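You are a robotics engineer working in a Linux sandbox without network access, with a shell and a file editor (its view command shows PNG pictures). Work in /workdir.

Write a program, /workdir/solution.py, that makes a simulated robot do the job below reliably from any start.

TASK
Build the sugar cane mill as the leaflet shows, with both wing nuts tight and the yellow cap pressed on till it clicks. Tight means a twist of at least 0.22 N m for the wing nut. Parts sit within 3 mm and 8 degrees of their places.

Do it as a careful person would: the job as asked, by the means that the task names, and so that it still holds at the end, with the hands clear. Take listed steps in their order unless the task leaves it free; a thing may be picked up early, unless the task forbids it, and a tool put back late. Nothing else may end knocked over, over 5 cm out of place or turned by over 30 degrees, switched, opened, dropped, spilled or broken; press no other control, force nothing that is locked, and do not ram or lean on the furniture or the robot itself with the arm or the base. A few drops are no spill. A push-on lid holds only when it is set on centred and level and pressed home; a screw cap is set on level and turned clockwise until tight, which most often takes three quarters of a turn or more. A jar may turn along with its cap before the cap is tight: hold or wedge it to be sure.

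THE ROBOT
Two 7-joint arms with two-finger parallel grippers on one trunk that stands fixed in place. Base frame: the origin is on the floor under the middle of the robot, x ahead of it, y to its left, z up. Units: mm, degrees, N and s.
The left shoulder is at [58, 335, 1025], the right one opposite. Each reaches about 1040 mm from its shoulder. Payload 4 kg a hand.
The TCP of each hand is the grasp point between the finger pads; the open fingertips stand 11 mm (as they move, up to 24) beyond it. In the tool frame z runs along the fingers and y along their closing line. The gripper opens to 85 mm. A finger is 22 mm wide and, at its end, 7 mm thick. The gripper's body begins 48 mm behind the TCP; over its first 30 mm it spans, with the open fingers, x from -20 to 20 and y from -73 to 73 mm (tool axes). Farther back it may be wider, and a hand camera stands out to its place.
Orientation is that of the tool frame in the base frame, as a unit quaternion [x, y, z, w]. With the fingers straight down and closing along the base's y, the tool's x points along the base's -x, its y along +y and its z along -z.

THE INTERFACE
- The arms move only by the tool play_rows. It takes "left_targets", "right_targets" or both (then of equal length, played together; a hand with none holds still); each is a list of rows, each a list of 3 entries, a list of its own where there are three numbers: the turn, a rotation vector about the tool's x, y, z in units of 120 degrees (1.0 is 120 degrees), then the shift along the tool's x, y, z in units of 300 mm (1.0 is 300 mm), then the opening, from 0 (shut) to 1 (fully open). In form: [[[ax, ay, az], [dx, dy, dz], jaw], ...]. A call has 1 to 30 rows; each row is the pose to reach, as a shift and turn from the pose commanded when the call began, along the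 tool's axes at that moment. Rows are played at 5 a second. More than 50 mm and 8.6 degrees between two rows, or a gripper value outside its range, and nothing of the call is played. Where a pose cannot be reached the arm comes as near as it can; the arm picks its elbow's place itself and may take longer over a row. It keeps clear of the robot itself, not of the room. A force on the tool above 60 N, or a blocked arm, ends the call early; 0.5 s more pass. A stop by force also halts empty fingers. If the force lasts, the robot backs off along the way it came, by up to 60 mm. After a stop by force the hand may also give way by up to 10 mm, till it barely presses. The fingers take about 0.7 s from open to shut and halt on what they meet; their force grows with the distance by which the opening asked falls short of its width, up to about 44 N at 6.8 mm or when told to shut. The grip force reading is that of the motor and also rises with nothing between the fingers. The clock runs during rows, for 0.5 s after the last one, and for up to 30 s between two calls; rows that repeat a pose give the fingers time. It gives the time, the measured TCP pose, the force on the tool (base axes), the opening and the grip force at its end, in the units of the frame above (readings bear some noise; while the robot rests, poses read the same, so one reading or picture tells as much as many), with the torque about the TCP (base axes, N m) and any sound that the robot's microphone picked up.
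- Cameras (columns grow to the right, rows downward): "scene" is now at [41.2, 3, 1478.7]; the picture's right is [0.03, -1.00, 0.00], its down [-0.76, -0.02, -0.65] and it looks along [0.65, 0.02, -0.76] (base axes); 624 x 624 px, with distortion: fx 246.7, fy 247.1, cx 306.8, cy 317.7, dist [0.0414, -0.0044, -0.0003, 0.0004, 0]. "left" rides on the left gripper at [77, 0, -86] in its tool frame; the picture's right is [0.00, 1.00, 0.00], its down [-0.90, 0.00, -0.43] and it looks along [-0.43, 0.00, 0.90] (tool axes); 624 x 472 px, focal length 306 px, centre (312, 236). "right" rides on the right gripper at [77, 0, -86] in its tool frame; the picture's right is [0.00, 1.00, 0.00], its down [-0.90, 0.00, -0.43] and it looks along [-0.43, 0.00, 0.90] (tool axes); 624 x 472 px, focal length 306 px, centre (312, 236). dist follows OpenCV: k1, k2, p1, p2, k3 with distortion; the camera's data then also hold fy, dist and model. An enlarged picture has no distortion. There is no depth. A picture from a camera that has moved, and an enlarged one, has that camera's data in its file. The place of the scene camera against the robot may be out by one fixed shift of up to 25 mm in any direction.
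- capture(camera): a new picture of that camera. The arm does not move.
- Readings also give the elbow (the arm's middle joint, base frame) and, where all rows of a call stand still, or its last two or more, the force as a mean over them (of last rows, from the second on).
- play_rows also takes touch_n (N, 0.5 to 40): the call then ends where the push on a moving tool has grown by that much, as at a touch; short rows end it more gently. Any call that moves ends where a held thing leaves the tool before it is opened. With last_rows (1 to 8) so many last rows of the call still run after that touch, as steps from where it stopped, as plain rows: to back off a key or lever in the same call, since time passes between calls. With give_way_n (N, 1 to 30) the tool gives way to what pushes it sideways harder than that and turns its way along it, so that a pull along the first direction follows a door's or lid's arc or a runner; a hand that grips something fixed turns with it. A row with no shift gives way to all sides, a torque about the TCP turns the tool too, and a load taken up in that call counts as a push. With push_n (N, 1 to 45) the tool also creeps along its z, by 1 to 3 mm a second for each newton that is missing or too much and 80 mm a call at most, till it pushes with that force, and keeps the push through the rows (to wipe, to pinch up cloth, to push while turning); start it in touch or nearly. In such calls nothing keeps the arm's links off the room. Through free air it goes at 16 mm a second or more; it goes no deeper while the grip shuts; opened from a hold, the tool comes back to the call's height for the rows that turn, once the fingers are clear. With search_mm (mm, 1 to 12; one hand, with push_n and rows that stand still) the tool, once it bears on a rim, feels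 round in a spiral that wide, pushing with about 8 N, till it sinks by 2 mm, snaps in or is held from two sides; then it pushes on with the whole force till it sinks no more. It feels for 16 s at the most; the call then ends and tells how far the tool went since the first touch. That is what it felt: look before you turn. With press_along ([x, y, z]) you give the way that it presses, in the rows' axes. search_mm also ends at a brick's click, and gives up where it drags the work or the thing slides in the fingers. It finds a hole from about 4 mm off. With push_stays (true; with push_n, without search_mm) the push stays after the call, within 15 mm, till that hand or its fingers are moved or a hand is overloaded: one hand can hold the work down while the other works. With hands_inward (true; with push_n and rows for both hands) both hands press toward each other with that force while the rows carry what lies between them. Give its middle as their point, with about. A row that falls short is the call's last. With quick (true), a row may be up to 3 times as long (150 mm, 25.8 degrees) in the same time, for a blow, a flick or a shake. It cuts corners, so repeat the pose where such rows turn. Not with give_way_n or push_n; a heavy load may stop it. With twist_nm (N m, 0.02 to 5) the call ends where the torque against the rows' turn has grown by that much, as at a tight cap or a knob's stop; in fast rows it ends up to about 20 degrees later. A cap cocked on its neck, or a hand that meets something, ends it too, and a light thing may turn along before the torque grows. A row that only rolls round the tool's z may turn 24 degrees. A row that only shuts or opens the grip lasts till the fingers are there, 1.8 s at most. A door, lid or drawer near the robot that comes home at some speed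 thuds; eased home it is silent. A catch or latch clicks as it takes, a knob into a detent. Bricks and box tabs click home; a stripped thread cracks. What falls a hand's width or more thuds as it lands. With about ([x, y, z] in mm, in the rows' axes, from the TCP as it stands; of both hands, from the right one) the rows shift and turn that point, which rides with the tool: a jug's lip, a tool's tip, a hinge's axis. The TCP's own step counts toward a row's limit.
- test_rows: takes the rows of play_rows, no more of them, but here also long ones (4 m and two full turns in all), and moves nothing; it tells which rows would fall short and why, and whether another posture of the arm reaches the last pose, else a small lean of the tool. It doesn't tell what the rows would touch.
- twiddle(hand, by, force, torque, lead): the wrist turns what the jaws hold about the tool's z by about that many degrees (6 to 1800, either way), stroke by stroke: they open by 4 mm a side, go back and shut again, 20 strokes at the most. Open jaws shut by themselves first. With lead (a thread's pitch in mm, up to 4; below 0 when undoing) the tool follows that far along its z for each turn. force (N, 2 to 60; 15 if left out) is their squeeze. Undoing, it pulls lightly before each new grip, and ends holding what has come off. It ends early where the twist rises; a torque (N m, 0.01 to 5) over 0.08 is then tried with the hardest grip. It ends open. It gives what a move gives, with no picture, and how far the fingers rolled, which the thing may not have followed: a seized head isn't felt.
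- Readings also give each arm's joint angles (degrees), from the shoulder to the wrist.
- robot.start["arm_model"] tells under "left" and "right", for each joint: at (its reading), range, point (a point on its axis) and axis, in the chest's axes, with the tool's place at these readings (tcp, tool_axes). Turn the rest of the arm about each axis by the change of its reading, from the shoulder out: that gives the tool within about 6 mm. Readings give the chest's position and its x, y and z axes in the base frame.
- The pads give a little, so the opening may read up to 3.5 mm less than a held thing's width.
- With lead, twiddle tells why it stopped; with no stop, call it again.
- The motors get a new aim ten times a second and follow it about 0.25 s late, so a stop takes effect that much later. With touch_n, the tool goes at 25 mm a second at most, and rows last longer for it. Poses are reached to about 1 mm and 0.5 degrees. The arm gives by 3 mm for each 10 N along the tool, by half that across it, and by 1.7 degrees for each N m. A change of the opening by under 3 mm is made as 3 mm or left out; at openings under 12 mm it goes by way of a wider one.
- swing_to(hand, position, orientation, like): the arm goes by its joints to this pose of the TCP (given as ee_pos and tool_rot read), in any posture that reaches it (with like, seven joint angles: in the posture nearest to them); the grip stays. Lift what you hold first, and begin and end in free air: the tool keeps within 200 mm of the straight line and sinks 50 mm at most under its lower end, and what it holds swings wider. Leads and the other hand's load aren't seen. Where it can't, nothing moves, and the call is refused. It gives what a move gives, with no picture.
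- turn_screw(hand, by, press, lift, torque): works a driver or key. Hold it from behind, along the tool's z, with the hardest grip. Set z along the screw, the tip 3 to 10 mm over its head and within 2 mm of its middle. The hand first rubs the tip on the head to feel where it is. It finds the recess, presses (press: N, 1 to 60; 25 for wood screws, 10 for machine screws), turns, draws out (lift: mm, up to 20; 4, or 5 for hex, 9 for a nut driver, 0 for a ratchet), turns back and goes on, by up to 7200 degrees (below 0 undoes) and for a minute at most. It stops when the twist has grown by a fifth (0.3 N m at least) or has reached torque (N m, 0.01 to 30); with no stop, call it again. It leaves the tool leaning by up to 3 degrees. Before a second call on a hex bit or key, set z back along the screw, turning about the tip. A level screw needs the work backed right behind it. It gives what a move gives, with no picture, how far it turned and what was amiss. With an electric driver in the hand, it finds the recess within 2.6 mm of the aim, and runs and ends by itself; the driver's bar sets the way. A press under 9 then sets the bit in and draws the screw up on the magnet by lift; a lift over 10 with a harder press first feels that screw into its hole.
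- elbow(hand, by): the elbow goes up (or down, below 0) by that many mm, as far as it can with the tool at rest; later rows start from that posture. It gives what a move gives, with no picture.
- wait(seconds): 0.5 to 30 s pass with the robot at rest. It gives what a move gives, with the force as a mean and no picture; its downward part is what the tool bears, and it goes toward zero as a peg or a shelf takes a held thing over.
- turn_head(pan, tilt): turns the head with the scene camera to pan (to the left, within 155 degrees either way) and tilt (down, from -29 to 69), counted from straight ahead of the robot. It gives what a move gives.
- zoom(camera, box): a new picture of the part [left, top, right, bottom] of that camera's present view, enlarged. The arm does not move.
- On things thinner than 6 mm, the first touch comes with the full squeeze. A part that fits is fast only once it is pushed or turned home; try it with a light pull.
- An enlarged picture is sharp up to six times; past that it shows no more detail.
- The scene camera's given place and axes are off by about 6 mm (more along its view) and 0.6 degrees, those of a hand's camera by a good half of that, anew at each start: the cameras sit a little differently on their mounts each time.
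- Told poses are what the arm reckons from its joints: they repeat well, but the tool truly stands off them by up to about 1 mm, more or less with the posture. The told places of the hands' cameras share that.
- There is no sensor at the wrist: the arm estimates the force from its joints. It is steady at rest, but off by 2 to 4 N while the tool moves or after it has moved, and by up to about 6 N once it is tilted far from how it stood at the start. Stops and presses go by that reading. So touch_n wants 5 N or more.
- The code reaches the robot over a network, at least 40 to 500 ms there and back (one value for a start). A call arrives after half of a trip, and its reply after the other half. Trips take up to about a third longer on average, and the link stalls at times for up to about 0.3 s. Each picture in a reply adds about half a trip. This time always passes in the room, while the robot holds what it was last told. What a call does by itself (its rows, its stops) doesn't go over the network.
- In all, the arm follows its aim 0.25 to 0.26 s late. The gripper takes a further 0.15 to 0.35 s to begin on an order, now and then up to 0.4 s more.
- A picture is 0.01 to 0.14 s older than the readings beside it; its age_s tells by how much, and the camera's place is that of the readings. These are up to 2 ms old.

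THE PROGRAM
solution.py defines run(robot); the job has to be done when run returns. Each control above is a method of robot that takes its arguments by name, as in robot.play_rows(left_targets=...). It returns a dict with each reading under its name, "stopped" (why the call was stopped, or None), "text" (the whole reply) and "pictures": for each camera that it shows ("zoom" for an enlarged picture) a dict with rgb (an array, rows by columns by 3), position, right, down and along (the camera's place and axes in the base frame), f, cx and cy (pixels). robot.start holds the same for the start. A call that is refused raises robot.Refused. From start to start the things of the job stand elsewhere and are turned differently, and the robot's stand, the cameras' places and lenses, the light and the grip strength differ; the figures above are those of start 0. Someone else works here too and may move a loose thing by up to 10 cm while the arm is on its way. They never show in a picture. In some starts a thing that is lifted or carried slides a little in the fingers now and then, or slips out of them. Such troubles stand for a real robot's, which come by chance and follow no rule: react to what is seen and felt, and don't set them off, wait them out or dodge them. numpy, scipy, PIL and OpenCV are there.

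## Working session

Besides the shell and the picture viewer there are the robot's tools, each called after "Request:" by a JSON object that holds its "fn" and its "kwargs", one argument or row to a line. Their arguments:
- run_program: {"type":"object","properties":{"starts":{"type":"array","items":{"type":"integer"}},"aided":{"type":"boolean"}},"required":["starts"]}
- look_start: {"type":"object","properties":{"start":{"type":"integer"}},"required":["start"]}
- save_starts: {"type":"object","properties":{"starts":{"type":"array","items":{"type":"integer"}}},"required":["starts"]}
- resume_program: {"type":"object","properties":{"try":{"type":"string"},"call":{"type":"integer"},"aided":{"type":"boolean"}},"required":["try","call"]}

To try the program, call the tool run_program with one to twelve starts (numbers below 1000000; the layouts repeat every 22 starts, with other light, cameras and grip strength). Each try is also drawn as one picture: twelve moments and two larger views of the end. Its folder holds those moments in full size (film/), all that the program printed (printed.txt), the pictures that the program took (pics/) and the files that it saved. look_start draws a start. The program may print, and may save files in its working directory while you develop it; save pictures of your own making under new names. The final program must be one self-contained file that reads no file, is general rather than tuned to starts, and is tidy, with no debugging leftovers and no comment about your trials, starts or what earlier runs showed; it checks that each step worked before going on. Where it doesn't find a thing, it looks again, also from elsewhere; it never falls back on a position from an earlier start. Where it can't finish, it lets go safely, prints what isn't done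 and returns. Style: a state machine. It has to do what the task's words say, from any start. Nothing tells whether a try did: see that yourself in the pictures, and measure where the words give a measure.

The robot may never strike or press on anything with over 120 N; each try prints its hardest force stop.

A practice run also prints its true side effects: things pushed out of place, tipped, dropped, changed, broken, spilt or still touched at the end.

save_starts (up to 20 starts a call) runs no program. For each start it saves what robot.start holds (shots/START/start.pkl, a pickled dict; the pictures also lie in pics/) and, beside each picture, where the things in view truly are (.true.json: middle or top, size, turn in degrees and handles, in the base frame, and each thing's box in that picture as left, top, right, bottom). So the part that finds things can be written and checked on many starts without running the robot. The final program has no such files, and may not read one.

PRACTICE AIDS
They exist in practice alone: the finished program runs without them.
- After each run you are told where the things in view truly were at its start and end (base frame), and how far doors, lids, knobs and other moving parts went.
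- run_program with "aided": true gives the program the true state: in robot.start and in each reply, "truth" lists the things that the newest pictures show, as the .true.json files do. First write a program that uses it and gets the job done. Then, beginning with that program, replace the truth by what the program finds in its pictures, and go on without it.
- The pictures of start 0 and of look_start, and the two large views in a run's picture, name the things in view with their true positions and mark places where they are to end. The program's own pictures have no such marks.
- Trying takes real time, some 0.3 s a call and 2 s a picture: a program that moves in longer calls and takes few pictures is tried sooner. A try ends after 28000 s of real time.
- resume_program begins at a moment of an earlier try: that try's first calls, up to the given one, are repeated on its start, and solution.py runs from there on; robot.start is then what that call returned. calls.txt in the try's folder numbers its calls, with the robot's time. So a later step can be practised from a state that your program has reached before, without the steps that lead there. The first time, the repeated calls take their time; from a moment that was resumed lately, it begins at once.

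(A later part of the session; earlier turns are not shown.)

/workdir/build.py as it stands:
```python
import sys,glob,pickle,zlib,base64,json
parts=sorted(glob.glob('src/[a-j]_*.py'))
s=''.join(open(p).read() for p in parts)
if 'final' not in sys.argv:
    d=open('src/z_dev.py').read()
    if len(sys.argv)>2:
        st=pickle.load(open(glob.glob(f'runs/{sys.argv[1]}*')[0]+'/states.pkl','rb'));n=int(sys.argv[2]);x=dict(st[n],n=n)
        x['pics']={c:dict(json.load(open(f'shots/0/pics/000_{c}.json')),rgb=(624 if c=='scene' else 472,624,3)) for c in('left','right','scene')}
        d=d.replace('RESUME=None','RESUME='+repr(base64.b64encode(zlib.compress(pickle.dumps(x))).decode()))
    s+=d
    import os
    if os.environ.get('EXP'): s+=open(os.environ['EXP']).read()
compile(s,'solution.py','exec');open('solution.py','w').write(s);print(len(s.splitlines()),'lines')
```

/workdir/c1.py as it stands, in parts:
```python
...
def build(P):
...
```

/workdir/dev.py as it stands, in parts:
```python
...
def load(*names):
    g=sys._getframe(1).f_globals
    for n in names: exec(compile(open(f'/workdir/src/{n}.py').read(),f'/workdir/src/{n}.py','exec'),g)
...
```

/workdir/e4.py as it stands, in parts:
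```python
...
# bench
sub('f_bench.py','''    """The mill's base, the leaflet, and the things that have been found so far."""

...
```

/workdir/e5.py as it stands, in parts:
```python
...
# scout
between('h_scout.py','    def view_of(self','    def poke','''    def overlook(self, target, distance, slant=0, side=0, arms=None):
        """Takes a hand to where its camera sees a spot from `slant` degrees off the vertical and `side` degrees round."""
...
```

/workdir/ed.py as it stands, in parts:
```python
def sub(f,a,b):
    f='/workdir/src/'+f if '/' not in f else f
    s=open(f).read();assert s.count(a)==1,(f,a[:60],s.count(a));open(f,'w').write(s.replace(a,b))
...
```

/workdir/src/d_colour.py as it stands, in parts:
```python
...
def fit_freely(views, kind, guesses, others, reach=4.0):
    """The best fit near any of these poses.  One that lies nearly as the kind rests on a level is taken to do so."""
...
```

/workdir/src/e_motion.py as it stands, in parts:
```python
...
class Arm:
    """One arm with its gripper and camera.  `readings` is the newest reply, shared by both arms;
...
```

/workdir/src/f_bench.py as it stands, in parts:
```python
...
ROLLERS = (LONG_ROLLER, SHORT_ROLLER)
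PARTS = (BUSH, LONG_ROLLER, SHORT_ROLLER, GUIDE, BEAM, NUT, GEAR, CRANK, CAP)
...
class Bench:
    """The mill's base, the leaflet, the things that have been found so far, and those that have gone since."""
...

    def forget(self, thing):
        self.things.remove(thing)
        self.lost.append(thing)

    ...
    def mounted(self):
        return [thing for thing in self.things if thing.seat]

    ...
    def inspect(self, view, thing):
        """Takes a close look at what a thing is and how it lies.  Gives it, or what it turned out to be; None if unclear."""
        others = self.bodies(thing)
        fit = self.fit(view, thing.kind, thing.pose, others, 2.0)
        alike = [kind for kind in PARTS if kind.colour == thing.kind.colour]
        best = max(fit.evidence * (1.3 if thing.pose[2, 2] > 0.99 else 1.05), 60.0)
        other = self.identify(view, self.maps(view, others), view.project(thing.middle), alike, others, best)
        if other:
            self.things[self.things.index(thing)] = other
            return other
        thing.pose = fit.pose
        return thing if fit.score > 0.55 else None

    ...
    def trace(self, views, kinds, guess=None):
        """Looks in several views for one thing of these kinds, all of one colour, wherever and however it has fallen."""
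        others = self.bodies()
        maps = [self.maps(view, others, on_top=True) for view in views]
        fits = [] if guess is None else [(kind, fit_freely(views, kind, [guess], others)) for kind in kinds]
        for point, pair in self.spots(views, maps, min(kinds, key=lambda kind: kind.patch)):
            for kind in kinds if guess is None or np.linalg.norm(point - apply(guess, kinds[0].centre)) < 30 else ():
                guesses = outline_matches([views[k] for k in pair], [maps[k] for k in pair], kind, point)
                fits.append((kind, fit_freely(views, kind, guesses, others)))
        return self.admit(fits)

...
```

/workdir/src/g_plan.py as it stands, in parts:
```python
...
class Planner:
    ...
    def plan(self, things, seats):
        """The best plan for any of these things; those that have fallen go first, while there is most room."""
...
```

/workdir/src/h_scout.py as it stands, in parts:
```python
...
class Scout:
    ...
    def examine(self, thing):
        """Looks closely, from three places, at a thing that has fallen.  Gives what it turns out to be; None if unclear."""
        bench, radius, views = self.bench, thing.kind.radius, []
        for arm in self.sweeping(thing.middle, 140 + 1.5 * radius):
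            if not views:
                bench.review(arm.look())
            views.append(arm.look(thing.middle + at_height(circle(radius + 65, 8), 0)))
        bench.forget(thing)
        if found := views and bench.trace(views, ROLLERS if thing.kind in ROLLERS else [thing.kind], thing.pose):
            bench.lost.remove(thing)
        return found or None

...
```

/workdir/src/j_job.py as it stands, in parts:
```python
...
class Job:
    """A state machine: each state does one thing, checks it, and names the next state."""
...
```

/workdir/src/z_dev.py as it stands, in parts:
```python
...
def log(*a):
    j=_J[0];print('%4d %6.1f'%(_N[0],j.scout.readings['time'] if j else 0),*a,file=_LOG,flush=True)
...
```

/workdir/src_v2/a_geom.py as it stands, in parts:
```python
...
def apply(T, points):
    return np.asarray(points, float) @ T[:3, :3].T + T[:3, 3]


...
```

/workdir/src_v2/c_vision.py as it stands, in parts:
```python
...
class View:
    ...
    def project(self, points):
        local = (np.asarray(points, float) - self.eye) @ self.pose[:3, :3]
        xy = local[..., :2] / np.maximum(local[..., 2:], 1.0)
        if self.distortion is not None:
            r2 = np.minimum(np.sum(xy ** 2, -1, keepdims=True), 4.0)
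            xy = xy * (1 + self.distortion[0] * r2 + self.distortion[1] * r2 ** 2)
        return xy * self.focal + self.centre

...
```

```bash
cd /workdir && cat > e6.py <<'E'
from ed import *
sub('f_bench.py','''    def forget(self, thing):''','''    def alike(self, kind):
        """The kinds that a loose thing of this colour may be."""
        return [other for other in PARTS if other.colour == kind.colour
                and sum(thing.kind is other for thing in self.mounted()) < other.count]

    def forget(self, thing):''')
sub('f_bench.py','''        alike = [kind for kind in PARTS if kind.colour == thing.kind.colour]
''','')
sub('f_bench.py','view.project(thing.middle), alike, others, best)','view.project(thing.middle), self.alike(thing.kind), others, best)')
sub('h_scout.py','ROLLERS if thing.kind in ROLLERS else [thing.kind], thing.pose)','bench.alike(thing.kind), thing.pose)')
sub('f_bench.py','''        fits = [] if guess is None else [(kind, fit_freely(views, kind, [guess], others)) for kind in kinds]
''','''        fits = [(kind, fit_freely(views, kind, [guess.pose], others)) for kind in kinds] if guess else []
''')
sub('f_bench.py','if guess is None or np.linalg.norm(point - apply(guess, kinds[0].centre)) < 30 else ():','if not guess or math.dist(point, apply(guess.pose, guess.kind.centre)) < 30 else ():')
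sub('h_scout.py','bench.alike(thing.kind), thing.pose)','bench.alike(thing.kind), thing)')
E
python e6.py; cat > drop.py <<'E'

# ---- drop test
_R=[None];_D=dict(left=None,done=set());_P=float('PROB');_ONLY=KINDS
_c0=Arm.call
def _cd(s,name,**k):
    j=_J[0];key=s.side+'_targets'
    if _D['left'] is not None and name=='play_rows' and j.load and j.load.gripped and 'touch_n' not in k and 'twist_nm' not in k and len(k[key])>1:
        if len(k[key])>_D['left']:
            n=_D['left'];_D['left']=None;rows=[list(r) for r in k[key][:n+2]];rows+=[list(rows[-1])]*(n+2-len(rows))
            for r in rows[max(n-1,0):]: r[2]=min(1,(j.load.grip.width+12)/85)
            k[key]=rows[:30];r=dict(_c0(s,name,**k));s.asked=rows[-1][2]*85;r['stopped']='the held thing left the tool (TEST)';_D['done'].add(len(j.open_seats));return r
        _D['left']-=len(k[key])
    r=_c0(s,name,**k)
    if r.get('truth') and name in('capture','zoom'): _D['truth']=r['truth']
    return r
Arm.call=_cd
_g0=Job.grasp
def _gd(j):
    if _R[0] is None: _R[0]=np.random.default_rng(int(abs(j.bench.mill[:2,3]).sum()*1000)+SEED)
    _D['left']=None;r=_g0(j)
    if len(j.open_seats) not in _D['done'] and j.plan.seat and _R[0].random()<_P and (not _ONLY or j.load.kind.name in _ONLY):
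        _D['left']=int(_R[0].uniform(3,12+np.linalg.norm((j.plan.goal-j.load.origin)[:2,3])/30))
    return r
_gd.__name__='grasp';Job.grasp=_gd
_a0=Bench.admit
def _ad(b,f):
    r=_a0(b,f)
    T=_D.get('truth') or [];T=T.get('things',[]) if isinstance(T,dict) else T
    if f and T:
        q,g=max(f,key=lambda e:e[1].evidence);m=apply(g.pose,q.middle);t=min((t for t in T if 'centre' in t),key=lambda t:np.linalg.norm(m-t['centre']))
        log('    truth',t['name'],np.array(t['centre'])-m,t.get('size'))
    return r
Bench.admit=_ad
E
cat > mk.sh <<'E'
# mk.sh prob kinds seed
sed "s/PROB/$1/; s/KINDS/$2/; s/SEED/$3/" drop.py > /tmp/drop_x.py && EXP=/tmp/drop_x.py python build.py $4 $5
E
sh mk.sh 0.45 '()' 1; python p1.py 2 5 16
```

```text
2523 lines
2 [640.  39.] bus:r10 bus:r0 bus:l10 rol:l45(11) rol:l20 rol:r20 gui:l0 bea:r10r-6(5) nut:l0 [l10,18 (4)->[-120.    0.]] nut:r0 gea:r10 gea:r0 gea:r10 cra:r10 cap:r10 10
5 [640.  90.] bus:l10 bus:r0 bus:l10 rol:l60(12) rol:l10 rol:l10 gui:l0 bea:l0 nut:l0 nut:l0 gea:r10 gea:r10 gea:l20 [l10,22 (5)->[-120.    7.]] cra:l0 cap:r10 8
16 [565. 480.] bus:l0 bus:l0 bus:l0 rol:l0 rol:l0 FAIL-long roller?p0 gui:l0 bea:l-10r6 nut:l0 nut:l0 gea:l10 gea:l10 gea:l30 cra:l0 cap:l45 7
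```

Request:
{"fn": "run_program", "kwargs": {
  "starts": [2,3,6,11,12,13,14,15,17,18],
  "aided": true
}}

```text
start 2: the program ran to its end; ended at 28 s after 9 calls; force stops 0; side effects: none; picture: runs/023_start2/film.png
truly, at the start (base frame, mm): brass bush middle [767.0, 142.0, 729.0], turned -108.0 degrees; short roller middle [808.0, 470.0, 782.0], turned 122.0 degrees; red gear wheel middle [642.0, -229.0, 731.0], turned -31.0 degrees; brass bush middle [794.0, -325.0, 729.0], turned 52.0 degrees; long drive roller middle [462.0, 440.0, 745.0], turned 89.0 degrees; red gear wheel middle [784.0, -188.0, 731.0], turned -139.0 degrees; brass bush middle [468.0, -50.0, 729.0], turned -21.0 degrees; short roller middle [735.0, 41.0, 782.0], turned -112.0 degrees; red gear wheel middle [512.0, -418.0, 731.0], turned 64.0 degrees; cane guide middle [589.0, 302.0, 759.0], turned 0.0 degrees; top beam middle [534.0, 56.0, 728.0], turned 89.0 degrees; mill crank middle [635.0, -412.0, 755.0], turned 147.0 degrees; wing nut middle [764.0, 268.0, 730.0], turned -102.0 degrees; wing nut middle [471.0, 220.0, 730.0], turned 111.0 degrees; yellow shaft cap middle [596.0, -307.0, 728.0], turned 11.0 degrees; wooden roller holder middle [590.0, 412.0, 731.0], turned -90.0 degrees
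truly, at the end (base frame, mm): brass bush middle [767.0, 142.0, 729.0], turned -108.0 degrees; short roller middle [808.0, 470.0, 782.0], turned 122.0 degrees; red gear wheel middle [642.0, -229.0, 731.0], turned -31.0 degrees; brass bush middle [794.0, -325.0, 729.0], turned 52.0 degrees; long drive roller middle [462.0, 440.0, 745.0], turned 89.0 degrees; red gear wheel middle [784.0, -188.0, 731.0], turned -139.0 degrees; brass bush middle [468.0, -50.0, 729.0], turned -21.0 degrees; short roller middle [735.0, 41.0, 782.0], turned -112.0 degrees; red gear wheel middle [512.0, -418.0, 731.0], turned 64.0 degrees; cane guide middle [589.0, 302.0, 759.0], turned 0.0 degrees; top beam middle [534.0, 56.0, 728.0], turned 89.0 degrees; mill crank middle [635.0, -412.0, 755.0], turned 147.0 degrees; wing nut middle [764.0, 268.0, 730.0], turned -102.0 degrees; wing nut middle [471.0, 220.0, 730.0], turned 111.0 degrees; yellow shaft cap middle [596.0, -307.0, 728.0], turned 11.0 degrees; wooden roller holder middle [590.0, 412.0, 731.0], turned -90.0 degrees
setback 9 survey the scene camera does not show the base clearly
Not done: step 2, the bush is not mounted.
Not done: step 2, the bush is not mounted.
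Not done: step 2, the bush is not mounted.
Not done: step 3, the long roller is not mounted.
Not done: step 3, the short roller is not mounted.
Not done: step 3, the short roller is not mounted.
Not done: step 4, the cane guide is not mounted.
Not done: step 5, the top beam is not mounted.
Not done: step 6, the wing nut is not mounted.
Not done: step 6, the wing nut is not mounted.
Not done: step 7, the gear is not mounted.
Not done: step 7, the gear is not mounted.
Not done: step 7, the gear is not mounted.
Not done: step 8, the crank is not mounted.
Not done: step 9, the cap is not mounted.
Not done: the scene camera does not show the base clearly.
end: calls 9 time 26.2 real 22 cpu 3

start 3: the program ran to its end; ended at 21 s after 9 calls; force stops 0; side effects: none; picture: runs/023_start3/film.png
truly, at the start (base frame, mm): brass bush middle [765.0, 327.0, 729.0], turned -133.0 degrees; short roller middle [690.0, 267.0, 782.0], turned 160.0 degrees; red gear wheel middle [512.0, 1.0, 731.0], turned 38.0 degrees; brass bush middle [483.0, -248.0, 729.0], turned -123.0 degrees; long drive roller middle [659.0, 451.0, 796.0], turned 27.0 degrees; red gear wheel middle [710.0, -351.0, 731.0], turned -12.0 degrees; brass bush middle [511.0, -134.0, 729.0], turned 68.0 degrees; short roller middle [689.0, 358.0, 782.0], turned -61.0 degrees; red gear wheel middle [583.0, -392.0, 731.0], turned -17.0 degrees; cane guide middle [546.0, 203.0, 759.0], turned 3.0 degrees; top beam middle [777.0, 10.0, 728.0], turned -107.0 degrees; mill crank middle [584.0, -260.0, 755.0], turned 167.0 degrees; wing nut middle [501.0, 85.0, 730.0], turned -116.0 degrees; wing nut middle [517.0, 483.0, 730.0], turned -50.0 degrees; yellow shaft cap middle [845.0,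 -316.0, 728.0], turned 22.0 degrees
truly, at the end (base frame, mm): brass bush middle [765.0, 327.0, 729.0], turned -133.0 degrees; short roller middle [690.0, 267.0, 782.0], turned 160.0 degrees; red gear wheel middle [512.0, 1.0, 731.0], turned 38.0 degrees; brass bush middle [483.0, -248.0, 729.0], turned -123.0 degrees; long drive roller middle [659.0, 451.0, 796.0], turned 27.0 degrees; red gear wheel middle [710.0, -351.0, 731.0], turned -12.0 degrees; brass bush middle [511.0, -134.0, 729.0], turned 68.0 degrees; short roller middle [689.0, 358.0, 782.0], turned -61.0 degrees; red gear wheel middle [583.0, -392.0, 731.0], turned -17.0 degrees; cane guide middle [546.0, 203.0, 759.0], turned 3.0 degrees; top beam middle [777.0, 10.0, 728.0], turned -107.0 degrees; mill crank middle [584.0, -260.0, 755.0], turned 167.0 degrees; wing nut middle [501.0, 85.0, 730.0], turned -116.0 degrees; wing nut middle [517.0, 483.0, 730.0], turned -50.0 degrees; yellow shaft cap middle [845.0, -316.0, 728.0], turned 22.0 degrees; pan support middle [590.0, 870.0, 742.0], turned -94.0 degrees
setback 9 survey the scene camera does not show the base clearly
Not done: step 2, the bush is not mounted.
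Not done: step 2, the bush is not mounted.
Not done: step 2, the bush is not mounted.
Not done: step 3, the long roller is not mounted.
Not done: step 3, the short roller is not mounted.
Not done: step 3, the short roller is not mounted.
Not done: step 4, the cane guide is not mounted.
Not done: step 5, the top beam is not mounted.
Not done: step 6, the wing nut is not mounted.
Not done: step 6, the wing nut is not mounted.
Not done: step 7, the gear is not mounted.
Not done: step 7, the gear is not mounted.
Not done: step 7, the gear is not mounted.
Not done: step 8, the crank is not mounted.
Not done: step 9, the cap is not mounted.
Not done: the scene camera does not show the base clearly.
end: calls 9 time 21.2 real 18 cpu 3

start 6: the program ran to its end; ended at 24 s after 9 calls; force stops 0; side effects: none; picture: runs/023_start6/film.png
truly, at the start (base frame, mm): brass bush middle [713.0, 136.0, 729.0], turned 139.0 degrees; short roller middle [710.0, -75.0, 782.0], turned 10.0 degrees; red gear wheel middle [605.0, -628.0, 731.0], turned 160.0 degrees; brass bush middle [560.0, -209.0, 729.0], turned 110.0 degrees; long drive roller middle [482.0, 207.0, 796.0], turned -87.0 degrees; red gear wheel middle [732.0, -765.0, 731.0], turned 67.0 degrees; brass bush middle [578.0, -472.0, 729.0], turned 51.0 degrees; short roller middle [553.0, -64.0, 782.0], turned -4.0 degrees; red gear wheel middle [507.0, -558.0, 731.0], turned -111.0 degrees; cane guide middle [583.0, 7.0, 759.0], turned -10.0 degrees; top beam middle [478.0, -344.0, 728.0], turned -93.0 degrees; mill crank middle [719.0, -332.0, 755.0], turned -52.0 degrees; wing nut middle [779.0, -54.0, 730.0], turned 41.0 degrees; wing nut middle [741.0, -194.0, 730.0], turned -42.0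 degrees; wooden roller holder middle [601.0, 116.0, 731.0], turned -100.0 degrees
truly, at the end (base frame, mm): brass bush middle [713.0, 136.0, 729.0], turned 139.0 degrees; short roller middle [710.0, -75.0, 782.0], turned 10.0 degrees; red gear wheel middle [605.0, -628.0, 731.0], turned 160.0 degrees; brass bush middle [560.0, -209.0, 729.0], turned 110.0 degrees; long drive roller middle [482.0, 207.0, 796.0], turned -87.0 degrees; red gear wheel middle [732.0, -765.0, 731.0], turned 67.0 degrees; brass bush middle [578.0, -472.0, 729.0], turned 51.0 degrees; short roller middle [553.0, -64.0, 782.0], turned -4.0 degrees; red gear wheel middle [507.0, -558.0, 731.0], turned -111.0 degrees; cane guide middle [583.0, 7.0, 759.0], turned -10.0 degrees; top beam middle [478.0, -344.0, 728.0], turned -93.0 degrees; mill crank middle [719.0, -332.0, 755.0], turned -52.0 degrees; wing nut middle [779.0, -54.0, 730.0], turned 41.0 degrees; wing nut middle [741.0, -194.0, 730.0], turned -42.0 degrees; yellow shaft cap middle [868.0, -605.0, 728.0], turned 71.0 degrees; pan support middle [590.0, 620.0, 742.0], turned -94.0 degrees
setback 9 survey the scene camera does not show the base clearly
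Not done: step 2, the bush is not mounted.
Not done: step 2, the bush is not mounted.
Not done: step 2, the bush is not mounted.
Not done: step 3, the long roller is not mounted.
Not done: step 3, the short roller is not mounted.
Not done: step 3, the short roller is not mounted.
Not done: step 4, the cane guide is not mounted.
Not done: step 5, the top beam is not mounted.
Not done: step 6, the wing nut is not mounted.
Not done: step 6, the wing nut is not mounted.
Not done: step 7, the gear is not mounted.
Not done: step 7, the gear is not mounted.
Not done: step 7, the gear is not mounted.
Not done: step 8, the crank is not mounted.
Not done: step 9, the cap is not mounted.
Not done: the scene camera does not show the base clearly.
end: calls 9 time 22.9 real 19 cpu 3

start 11: the program ran to its end; ended at 21 s after 9 calls; force stops 0; side effects: none; picture: runs/023_start11/film.png
truly, at the start (base frame, mm): brass bush middle [574.0, 447.0, 729.0], turned -156.0 degrees; short roller middle [658.0, 125.0, 782.0], turned 148.0 degrees; red gear wheel middle [755.0, -246.0, 731.0], turned -158.0 degrees; brass bush middle [629.0, -280.0, 729.0], turned -4.0 degrees; long drive roller middle [713.0, 312.0, 796.0], turned -61.0 degrees; red gear wheel middle [707.0, -482.0, 731.0], turned 52.0 degrees; brass bush middle [669.0, -401.0, 729.0], turned -136.0 degrees; short roller middle [798.0, 187.0, 782.0], turned 144.0 degrees; red gear wheel middle [487.0, -447.0, 731.0], turned 116.0 degrees; cane guide middle [551.0, 144.0, 759.0], turned 2.0 degrees; top beam middle [517.0, -86.0, 728.0], turned -109.0 degrees; mill crank middle [517.0, -322.0, 755.0], turned 30.0 degrees; wing nut middle [456.0, 139.0, 730.0], turned -175.0 degrees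; wing nut middle [814.0, 370.0, 730.0], turned -173.0 degrees; yellow shaft cap middle [573.0, -491.0, 728.0], turned -22.0 degrees; wooden roller holder middle [547.0, 254.0, 731.0], turned -88.0 degrees
truly, at the end (base frame, mm): brass bush middle [574.0, 447.0, 729.0], turned -156.0 degrees; short roller middle [658.0, 125.0, 782.0], turned 148.0 degrees; red gear wheel middle [755.0, -246.0, 731.0], turned -158.0 degrees; brass bush middle [629.0, -280.0, 729.0], turned -4.0 degrees; long drive roller middle [713.0, 312.0, 796.0], turned -61.0 degrees; red gear wheel middle [707.0, -482.0, 731.0], turned 52.0 degrees; brass bush middle [669.0, -401.0, 729.0], turned -136.0 degrees; short roller middle [798.0, 187.0, 782.0], turned 144.0 degrees; red gear wheel middle [487.0, -447.0, 731.0], turned 116.0 degrees; cane guide middle [551.0, 144.0, 759.0], turned 2.0 degrees; top beam middle [517.0, -86.0, 728.0], turned -109.0 degrees; mill crank middle [517.0, -322.0, 755.0], turned 30.0 degrees; wing nut middle [456.0, 139.0, 730.0], turned -175.0 degrees; wing nut middle [814.0, 370.0, 730.0], turned -173.0 degrees; yellow shaft cap middle [573.0, -491.0, 728.0], turned -22.0 degrees; pan support middle [590.0, 820.0, 742.0], turned -94.0 degrees
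setback 9 survey the scene camera does not show the base clearly
Not done: step 2, the bush is not mounted.
Not done: step 2, the bush is not mounted.
Not done: step 2, the bush is not mounted.
Not done: step 3, the long roller is not mounted.
Not done: step 3, the short roller is not mounted.
Not done: step 3, the short roller is not mounted.
Not done: step 4, the cane guide is not mounted.
Not done: step 5, the top beam is not mounted.
Not done: step 6, the wing nut is not mounted.
Not done: step 6, the wing nut is not mounted.
Not done: step 7, the gear is not mounted.
Not done: step 7, the gear is not mounted.
Not done: step 7, the gear is not mounted.
Not done: step 8, the crank is not mounted.
Not done: step 9, the cap is not mounted.
Not done: the scene camera does not show the base clearly.
end: calls 9 time 21.2 real 19 cpu 3

start 12: the program ran to its end; ended at 23 s after 9 calls; force stops 0; side effects: none; picture: runs/023_start12/film.png
truly, at the start (base frame, mm): brass bush middle [550.0, 586.0, 729.0], turned 59.0 degrees; short roller middle [725.0, 414.0, 782.0], turned -62.0 degrees; red gear wheel middle [750.0, -65.0, 731.0], turned -90.0 degrees; brass bush middle [767.0, 53.0, 729.0], turned -12.0 degrees; long drive roller middle [682.0, 288.0, 796.0], turned -104.0 degrees; red gear wheel middle [718.0, -273.0, 731.0], turned -63.0 degrees; brass bush middle [757.0, -128.0, 729.0], turned -6.0 degrees; short roller middle [737.0, 532.0, 782.0], turned -153.0 degrees; red gear wheel middle [568.0, -333.0, 731.0], turned 164.0 degrees; cane guide middle [563.0, 268.0, 759.0], turned 1.0 degrees; top beam middle [511.0, 45.0, 728.0], turned -84.0 degrees; mill crank middle [598.0, -193.0, 755.0], turned -160.0 degrees;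 wing nut middle [477.0, 311.0, 730.0], turned -118.0 degrees; wing nut middle [728.0, 121.0, 730.0], turned -39.0 degrees; yellow shaft cap middle [778.0, -172.0, 728.0], turned 177.0 degrees; wooden roller holder middle [561.0, 378.0, 731.0], turned -89.0 degrees
truly, at the end (base frame, mm): brass bush middle [550.0, 586.0, 729.0], turned 59.0 degrees; short roller middle [725.0, 414.0, 782.0], turned -62.0 degrees; red gear wheel middle [750.0, -65.0, 731.0], turned -90.0 degrees; brass bush middle [767.0, 53.0, 729.0], turned -12.0 degrees; long drive roller middle [682.0, 288.0, 796.0], turned -104.0 degrees; red gear wheel middle [718.0, -273.0, 731.0], turned -63.0 degrees; brass bush middle [757.0, -128.0, 729.0], turned -6.0 degrees; short roller middle [737.0, 532.0, 782.0], turned -153.0 degrees; red gear wheel middle [568.0, -333.0, 731.0], turned 164.0 degrees; cane guide middle [563.0, 268.0, 759.0], turned 1.0 degrees; top beam middle [511.0, 45.0, 728.0], turned -84.0 degrees; mill crank middle [598.0, -193.0, 755.0], turned -160.0 degrees; wing nut middle [477.0, 311.0, 730.0], turned -118.0 degrees; wing nut middle [728.0, 121.0, 730.0], turned -39.0 degrees; yellow shaft cap middle [778.0, -172.0, 728.0], turned 177.0 degrees; wooden roller holder middle [561.0, 378.0, 731.0], turned -89.0 degrees
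setback 9 survey the scene camera does not show the base clearly
Not done: step 2, the bush is not mounted.
Not done: step 2, the bush is not mounted.
Not done: step 2, the bush is not mounted.
Not done: step 3, the long roller is not mounted.
Not done: step 3, the short roller is not mounted.
Not done: step 3, the short roller is not mounted.
Not done: step 4, the cane guide is not mounted.
Not done: step 5, the top beam is not mounted.
Not done: step 6, the wing nut is not mounted.
Not done: step 6, the wing nut is not mounted.
Not done: step 7, the gear is not mounted.
Not done: step 7, the gear is not mounted.
Not done: step 7, the gear is not mounted.
Not done: step 8, the crank is not mounted.
Not done: step 9, the cap is not mounted.
Not done: the scene camera does not show the base clearly.
end: calls 9 time 22.5 real 19 cpu 3

start 13: the program ran to its end; ended at 25 s after 9 calls; force stops 0; side effects: none; picture: runs/023_start13/film.png
truly, at the start (base frame, mm): brass bush middle [663.0, 367.0, 729.0], turned -93.0 degrees; short roller middle [669.0, 306.0, 782.0], turned -91.0 degrees; red gear wheel middle [698.0, -249.0, 731.0], turned -110.0 degrees; brass bush middle [816.0, 172.0, 729.0], turned 0.0 degrees; long drive roller middle [478.0, 518.0, 796.0], turned -105.0 degrees; red gear wheel middle [784.0, 17.0, 731.0], turned -148.0 degrees; brass bush middle [737.0, -178.0, 729.0], turned 86.0 degrees; short roller middle [733.0, 571.0, 782.0], turned -92.0 degrees; red gear wheel middle [705.0, -358.0, 731.0], turned -131.0 degrees; cane guide middle [579.0, 247.0, 759.0], turned 5.0 degrees; top beam middle [491.0, -15.0, 728.0], turned -94.0 degrees; mill crank middle [522.0, -217.0, 755.0], turned -140.0 degrees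; wing nut middle [760.0, 122.0, 730.0], turned -100.0 degrees; wing nut middle [853.0, 276.0, 730.0], turned 120.0 degrees; yellow shaft cap middle [546.0, -308.0, 728.0], turned -32.0 degrees; wooden roller holder middle [569.0, 357.0, 731.0], turned -85.0 degrees
truly, at the end (base frame, mm): brass bush middle [663.0, 367.0, 729.0], turned -93.0 degrees; short roller middle [669.0, 306.0, 782.0], turned -91.0 degrees; red gear wheel middle [698.0, -249.0, 731.0], turned -110.0 degrees; brass bush middle [816.0, 172.0, 729.0], turned 0.0 degrees; long drive roller middle [478.0, 518.0, 796.0], turned -105.0 degrees; red gear wheel middle [784.0, 17.0, 731.0], turned -148.0 degrees; brass bush middle [737.0, -178.0, 729.0], turned 86.0 degrees; short roller middle [733.0, 571.0, 782.0], turned -92.0 degrees; red gear wheel middle [705.0, -358.0, 731.0], turned -131.0 degrees; cane guide middle [579.0, 247.0, 759.0], turned 5.0 degrees; top beam middle [491.0, -15.0, 728.0], turned -94.0 degrees; mill crank middle [522.0, -217.0, 755.0], turned -140.0 degrees; wing nut middle [760.0, 122.0, 730.0], turned -100.0 degrees; wing nut middle [853.0, 276.0, 730.0], turned 120.0 degrees; yellow shaft cap middle [546.0, -308.0, 728.0], turned -32.0 degrees; wooden roller holder middle [569.0, 357.0, 731.0], turned -85.0 degrees
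setback 9 survey the scene camera does not show the base clearly
Not done: step 2, the bush is not mounted.
Not done: step 2, the bush is not mounted.
Not done: step 2, the bush is not mounted.
Not done: step 3, the long roller is not mounted.
Not done: step 3, the short roller is not mounted.
Not done: step 3, the short roller is not mounted.
Not done: step 4, the cane guide is not mounted.
Not done: step 5, the top beam is not mounted.
Not done: step 6, the wing nut is not mounted.
Not done: step 6, the wing nut is not mounted.
Not done: step 7, the gear is not mounted.
Not done: step 7, the gear is not mounted.
Not done: step 7, the gear is not mounted.
Not done: step 8, the crank is not mounted.
Not done: step 9, the cap is not mounted.
Not done: the scene camera does not show the base clearly.
end: calls 9 time 24.3 real 19 cpu 3

start 14: the program ran to its end; ended at 28 s after 9 calls; force stops 0; side effects: none; picture: runs/023_start14/film.png
truly, at the start (base frame, mm): brass bush middle [751.0, 213.0, 729.0], turned 12.0 degrees; short roller middle [505.0, 95.0, 782.0], turned -18.0 degrees; red gear wheel middle [534.0, -301.0, 731.0], turned 137.0 degrees; brass bush middle [533.0, -105.0, 729.0], turned -35.0 degrees; long drive roller middle [844.0, 411.0, 796.0], turned 105.0 degrees; red gear wheel middle [851.0, -446.0, 731.0], turned -78.0 degrees; brass bush middle [671.0, -354.0, 729.0], turned -133.0 degrees; short roller middle [733.0, 485.0, 782.0], turned -79.0 degrees; red gear wheel middle [595.0, -488.0, 731.0], turned 113.0 degrees; cane guide middle [553.0, 232.0, 759.0], turned -3.0 degrees; top beam middle [760.0, 24.0, 728.0], turned 99.0 degrees; mill crank middle [536.0, -210.0, 755.0], turned -2.0 degrees;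 wing nut middle [846.0, 273.0, 730.0], turned 125.0 degrees; wing nut middle [477.0, 325.0, 730.0], turned 93.0 degrees; yellow shaft cap middle [696.0, -451.0, 728.0], turned 128.0 degrees; wooden roller holder middle [559.0, 342.0, 731.0], turned -93.0 degrees
truly, at the end (base frame, mm): brass bush middle [751.0, 213.0, 729.0], turned 12.0 degrees; short roller middle [505.0, 95.0, 782.0], turned -18.0 degrees; red gear wheel middle [534.0, -301.0, 731.0], turned 137.0 degrees; brass bush middle [533.0, -105.0, 729.0], turned -35.0 degrees; long drive roller middle [844.0, 411.0, 796.0], turned 105.0 degrees; red gear wheel middle [851.0, -446.0, 731.0], turned -78.0 degrees; brass bush middle [671.0, -354.0, 729.0], turned -133.0 degrees; short roller middle [733.0, 485.0, 782.0], turned -79.0 degrees; red gear wheel middle [595.0, -488.0, 731.0], turned 113.0 degrees; cane guide middle [553.0, 232.0, 759.0], turned -3.0 degrees; top beam middle [760.0, 24.0, 728.0], turned 99.0 degrees; mill crank middle [536.0, -210.0, 755.0], turned -2.0 degrees; wing nut middle [846.0, 273.0, 730.0], turned 125.0 degrees; wing nut middle [477.0, 325.0, 730.0], turned 93.0 degrees; yellow shaft cap middle [696.0, -451.0, 728.0], turned 128.0 degrees; wooden roller holder middle [559.0, 342.0, 731.0], turned -93.0 degrees
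setback 9 survey the scene camera does not show the base clearly
Not done: step 2, the bush is not mounted.
Not done: step 2, the bush is not mounted.
Not done: step 2, the bush is not mounted.
Not done: step 3, the long roller is not mounted.
Not done: step 3, the short roller is not mounted.
Not done: step 3, the short roller is not mounted.
Not done: step 4, the cane guide is not mounted.
Not done: step 5, the top beam is not mounted.
Not done: step 6, the wing nut is not mounted.
Not done: step 6, the wing nut is not mounted.
Not done: step 7, the gear is not mounted.
Not done: step 7, the gear is not mounted.
Not done: step 7, the gear is not mounted.
Not done: step 8, the crank is not mounted.
Not done: step 9, the cap is not mounted.
Not done: the scene camera does not show the base clearly.
end: calls 9 time 25.9 real 22 cpu 3

start 15: the program ran to its end; ended at 21 s after 9 calls; force stops 0; side effects: none; picture: runs/023_start15/film.png
truly, at the start (base frame, mm): brass bush middle [663.0, 180.0, 729.0], turned 126.0 degrees; short roller middle [470.0, 364.0, 782.0], turned -171.0 degrees; red gear wheel middle [495.0, -391.0, 731.0], turned 138.0 degrees; brass bush middle [721.0, -501.0, 729.0], turned -40.0 degrees; long drive roller middle [694.0, 436.0, 796.0], turned 157.0 degrees; red gear wheel middle [628.0, -359.0, 731.0], turned -175.0 degrees; brass bush middle [731.0, -428.0, 729.0], turned -175.0 degrees; short roller middle [740.0, 138.0, 782.0], turned -171.0 degrees; red gear wheel middle [565.0, -547.0, 731.0], turned -45.0 degrees; cane guide middle [558.0, 162.0, 759.0], turned 0.0 degrees; top beam middle [495.0, -91.0, 728.0], turned -93.0 degrees; mill crank middle [776.0, -312.0, 755.0], turned -104.0 degrees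; wing nut middle [897.0, 154.0, 730.0], turned 100.0 degrees; wing nut middle [830.0, 257.0, 730.0], turned -162.0 degrees; yellow shaft cap middle [483.0, -472.0, 728.0], turned -99.0 degrees; wooden roller holder middle [558.0, 272.0, 731.0], turned -90.0 degrees
truly, at the end (base frame, mm): brass bush middle [663.0, 180.0, 729.0], turned 126.0 degrees; short roller middle [470.0, 364.0, 782.0], turned -171.0 degrees; red gear wheel middle [495.0, -391.0, 731.0], turned 138.0 degrees; brass bush middle [721.0, -501.0, 729.0], turned -40.0 degrees; long drive roller middle [694.0, 436.0, 796.0], turned 157.0 degrees; red gear wheel middle [628.0, -359.0, 731.0], turned -175.0 degrees; brass bush middle [731.0, -428.0, 729.0], turned -175.0 degrees; short roller middle [740.0, 138.0, 782.0], turned -171.0 degrees; red gear wheel middle [565.0, -547.0, 731.0], turned -45.0 degrees; cane guide middle [558.0, 162.0, 759.0], turned 0.0 degrees; top beam middle [495.0, -91.0, 728.0], turned -93.0 degrees; mill crank middle [776.0, -312.0, 755.0], turned -104.0 degrees; wing nut middle [897.0, 154.0, 730.0], turned 100.0 degrees; wing nut middle [830.0, 257.0, 730.0], turned -162.0 degrees; yellow shaft cap middle [483.0, -472.0, 728.0], turned -99.0 degrees; pan support middle [590.0, 820.0, 742.0], turned -94.0 degrees
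setback 9 survey the scene camera does not show the base clearly
Not done: step 2, the bush is not mounted.
Not done: step 2, the bush is not mounted.
Not done: step 2, the bush is not mounted.
Not done: step 3, the long roller is not mounted.
Not done: step 3, the short roller is not mounted.
Not done: step 3, the short roller is not mounted.
Not done: step 4, the cane guide is not mounted.
Not done: step 5, the top beam is not mounted.
Not done: step 6, the wing nut is not mounted.
Not done: step 6, the wing nut is not mounted.
Not done: step 7, the gear is not mounted.
Not done: step 7, the gear is not mounted.
Not done: step 7, the gear is not mounted.
Not done: step 8, the crank is not mounted.
Not done: step 9, the cap is not mounted.
Not done: the scene camera does not show the base clearly.
end: calls 9 time 21.0 real 20 cpu 3

start 17: the program ran to its end; ended at 23 s after 9 calls; force stops 0; side effects: none; picture: runs/023_start17/film.png
truly, at the start (base frame, mm): brass bush middle [461.0, 280.0, 729.0], turned -126.0 degrees; short roller middle [543.0, 569.0, 782.0], turned -68.0 degrees; red gear wheel middle [767.0, -199.0, 731.0], turned -122.0 degrees; brass bush middle [537.0, -297.0, 729.0], turned -82.0 degrees; long drive roller middle [685.0, 437.0, 796.0], turned 14.0 degrees; red gear wheel middle [670.0, -354.0, 731.0], turned -174.0 degrees; brass bush middle [743.0, -339.0, 729.0], turned -127.0 degrees; short roller middle [695.0, 273.0, 782.0], turned -158.0 degrees; red gear wheel middle [577.0, -477.0, 731.0], turned -4.0 degrees; cane guide middle [550.0, 257.0, 759.0], turned 0.0 degrees; top beam middle [524.0, 31.0, 728.0], turned 91.0 degrees; mill crank middle [486.0, -185.0, 755.0], turned -57.0 degrees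; wing nut middle [792.0, 190.0, 730.0], turned -166.0 degrees; wing nut middle [772.0, 419.0, 730.0], turned 63.0 degrees; yellow shaft cap middle [663.0, -260.0, 728.0], turned -116.0 degrees; wooden roller holder middle [550.0, 367.0, 731.0], turned -90.0 degrees
truly, at the end (base frame, mm): brass bush middle [461.0, 280.0, 729.0], turned -126.0 degrees; short roller middle [543.0, 569.0, 782.0], turned -68.0 degrees; red gear wheel middle [767.0, -199.0, 731.0], turned -122.0 degrees; brass bush middle [537.0, -297.0, 729.0], turned -82.0 degrees; long drive roller middle [685.0, 437.0, 796.0], turned 14.0 degrees; red gear wheel middle [670.0, -354.0, 731.0], turned -174.0 degrees; brass bush middle [743.0, -339.0, 729.0], turned -127.0 degrees; short roller middle [695.0, 273.0, 782.0], turned -158.0 degrees; red gear wheel middle [577.0, -477.0, 731.0], turned -4.0 degrees; cane guide middle [550.0, 257.0, 759.0], turned 0.0 degrees; top beam middle [524.0, 31.0, 728.0], turned 91.0 degrees; mill crank middle [486.0, -185.0, 755.0], turned -57.0 degrees; wing nut middle [792.0, 190.0, 730.0], turned -166.0 degrees; wing nut middle [772.0, 419.0, 730.0], turned 63.0 degrees; yellow shaft cap middle [663.0, -260.0, 728.0], turned -116.0 degrees; wooden roller holder middle [550.0, 367.0, 731.0], turned -90.0 degrees
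setback 9 survey the scene camera does not show the base clearly
Not done: step 2, the bush is not mounted.
Not done: step 2, the bush is not mounted.
Not done: step 2, the bush is not mounted.
Not done: step 3, the long roller is not mounted.
Not done: step 3, the short roller is not mounted.
Not done: step 3, the short roller is not mounted.
Not done: step 4, the cane guide is not mounted.
Not done: step 5, the top beam is not mounted.
Not done: step 6, the wing nut is not mounted.
Not done: step 6, the wing nut is not mounted.
Not done: step 7, the gear is not mounted.
Not done: step 7, the gear is not mounted.
Not done: step 7, the gear is not mounted.
Not done: step 8, the crank is not mounted.
Not done: step 9, the cap is not mounted.
Not done: the scene camera does not show the base clearly.
end: calls 9 time 22.4 real 20 cpu 3

start 18: the program ran to its end; ended at 23 s after 9 calls; force stops 0; side effects: none; picture: runs/023_start18/film.png
truly, at the start (base frame, mm): brass bush middle [726.0, 439.0, 729.0], turned -22.0 degrees; short roller middle [692.0, 578.0, 782.0], turned -121.0 degrees; red gear wheel middle [628.0, -151.0, 731.0], turned 16.0 degrees; brass bush middle [724.0, 81.0, 729.0], turned 172.0 degrees; long drive roller middle [762.0, 498.0, 796.0], turned -90.0 degrees; red gear wheel middle [677.0, -293.0, 731.0], turned 98.0 degrees; brass bush middle [782.0, 164.0, 729.0], turned -82.0 degrees; short roller middle [492.0, 579.0, 782.0], turned -40.0 degrees; red gear wheel middle [491.0, -263.0, 731.0], turned -73.0 degrees; cane guide middle [589.0, 346.0, 759.0], turned -2.0 degrees; top beam middle [529.0, 106.0, 728.0], turned -93.0 degrees; mill crank middle [530.0, -152.0, 755.0], turned 53.0 degrees; wing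 nut middle [463.0, 214.0, 730.0], turned -127.0 degrees; wing nut middle [729.0, 170.0, 730.0], turned 126.0 degrees; yellow shaft cap middle [703.0, -108.0, 728.0], turned 37.0 degrees; wooden roller holder middle [593.0, 456.0, 731.0], turned -92.0 degrees
truly, at the end (base frame, mm): brass bush middle [726.0, 439.0, 729.0], turned -22.0 degrees; short roller middle [692.0, 578.0, 782.0], turned -121.0 degrees; red gear wheel middle [628.0, -151.0, 731.0], turned 16.0 degrees; brass bush middle [724.0, 81.0, 729.0], turned 172.0 degrees; long drive roller middle [762.0, 498.0, 796.0], turned -90.0 degrees; red gear wheel middle [677.0, -293.0, 731.0], turned 98.0 degrees; brass bush middle [782.0, 164.0, 729.0], turned -82.0 degrees; short roller middle [492.0, 579.0, 782.0], turned -40.0 degrees; red gear wheel middle [491.0, -263.0, 731.0], turned -73.0 degrees; cane guide middle [589.0, 346.0, 759.0], turned -2.0 degrees; top beam middle [529.0, 106.0, 728.0], turned -93.0 degrees; mill crank middle [530.0, -152.0, 755.0], turned 53.0 degrees; wing nut middle [463.0, 214.0, 730.0], turned -127.0 degrees; wing nut middle [729.0, 170.0, 730.0], turned 126.0 degrees; yellow shaft cap middle [703.0, -108.0, 728.0], turned 37.0 degrees; wooden roller holder middle [593.0, 456.0, 731.0], turned -92.0 degrees
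setback 9 survey the scene camera does not show the base clearly
Not done: step 2, the bush is not mounted.
Not done: step 2, the bush is not mounted.
Not done: step 2, the bush is not mounted.
Not done: step 3, the long roller is not mounted.
Not done: step 3, the short roller is not mounted.
Not done: step 3, the short roller is not mounted.
Not done: step 4, the cane guide is not mounted.
Not done: step 5, the top beam is not mounted.
Not done: step 6, the wing nut is not mounted.
Not done: step 6, the wing nut is not mounted.
Not done: step 7, the gear is not mounted.
Not done: step 7, the gear is not mounted.
Not done: step 7, the gear is not mounted.
Not done: step 8, the crank is not mounted.
Not done: step 9, the cap is not mounted.
Not done: the scene camera does not show the base clearly.
end: calls 9 time 22.1 real 19 cpu 3
```

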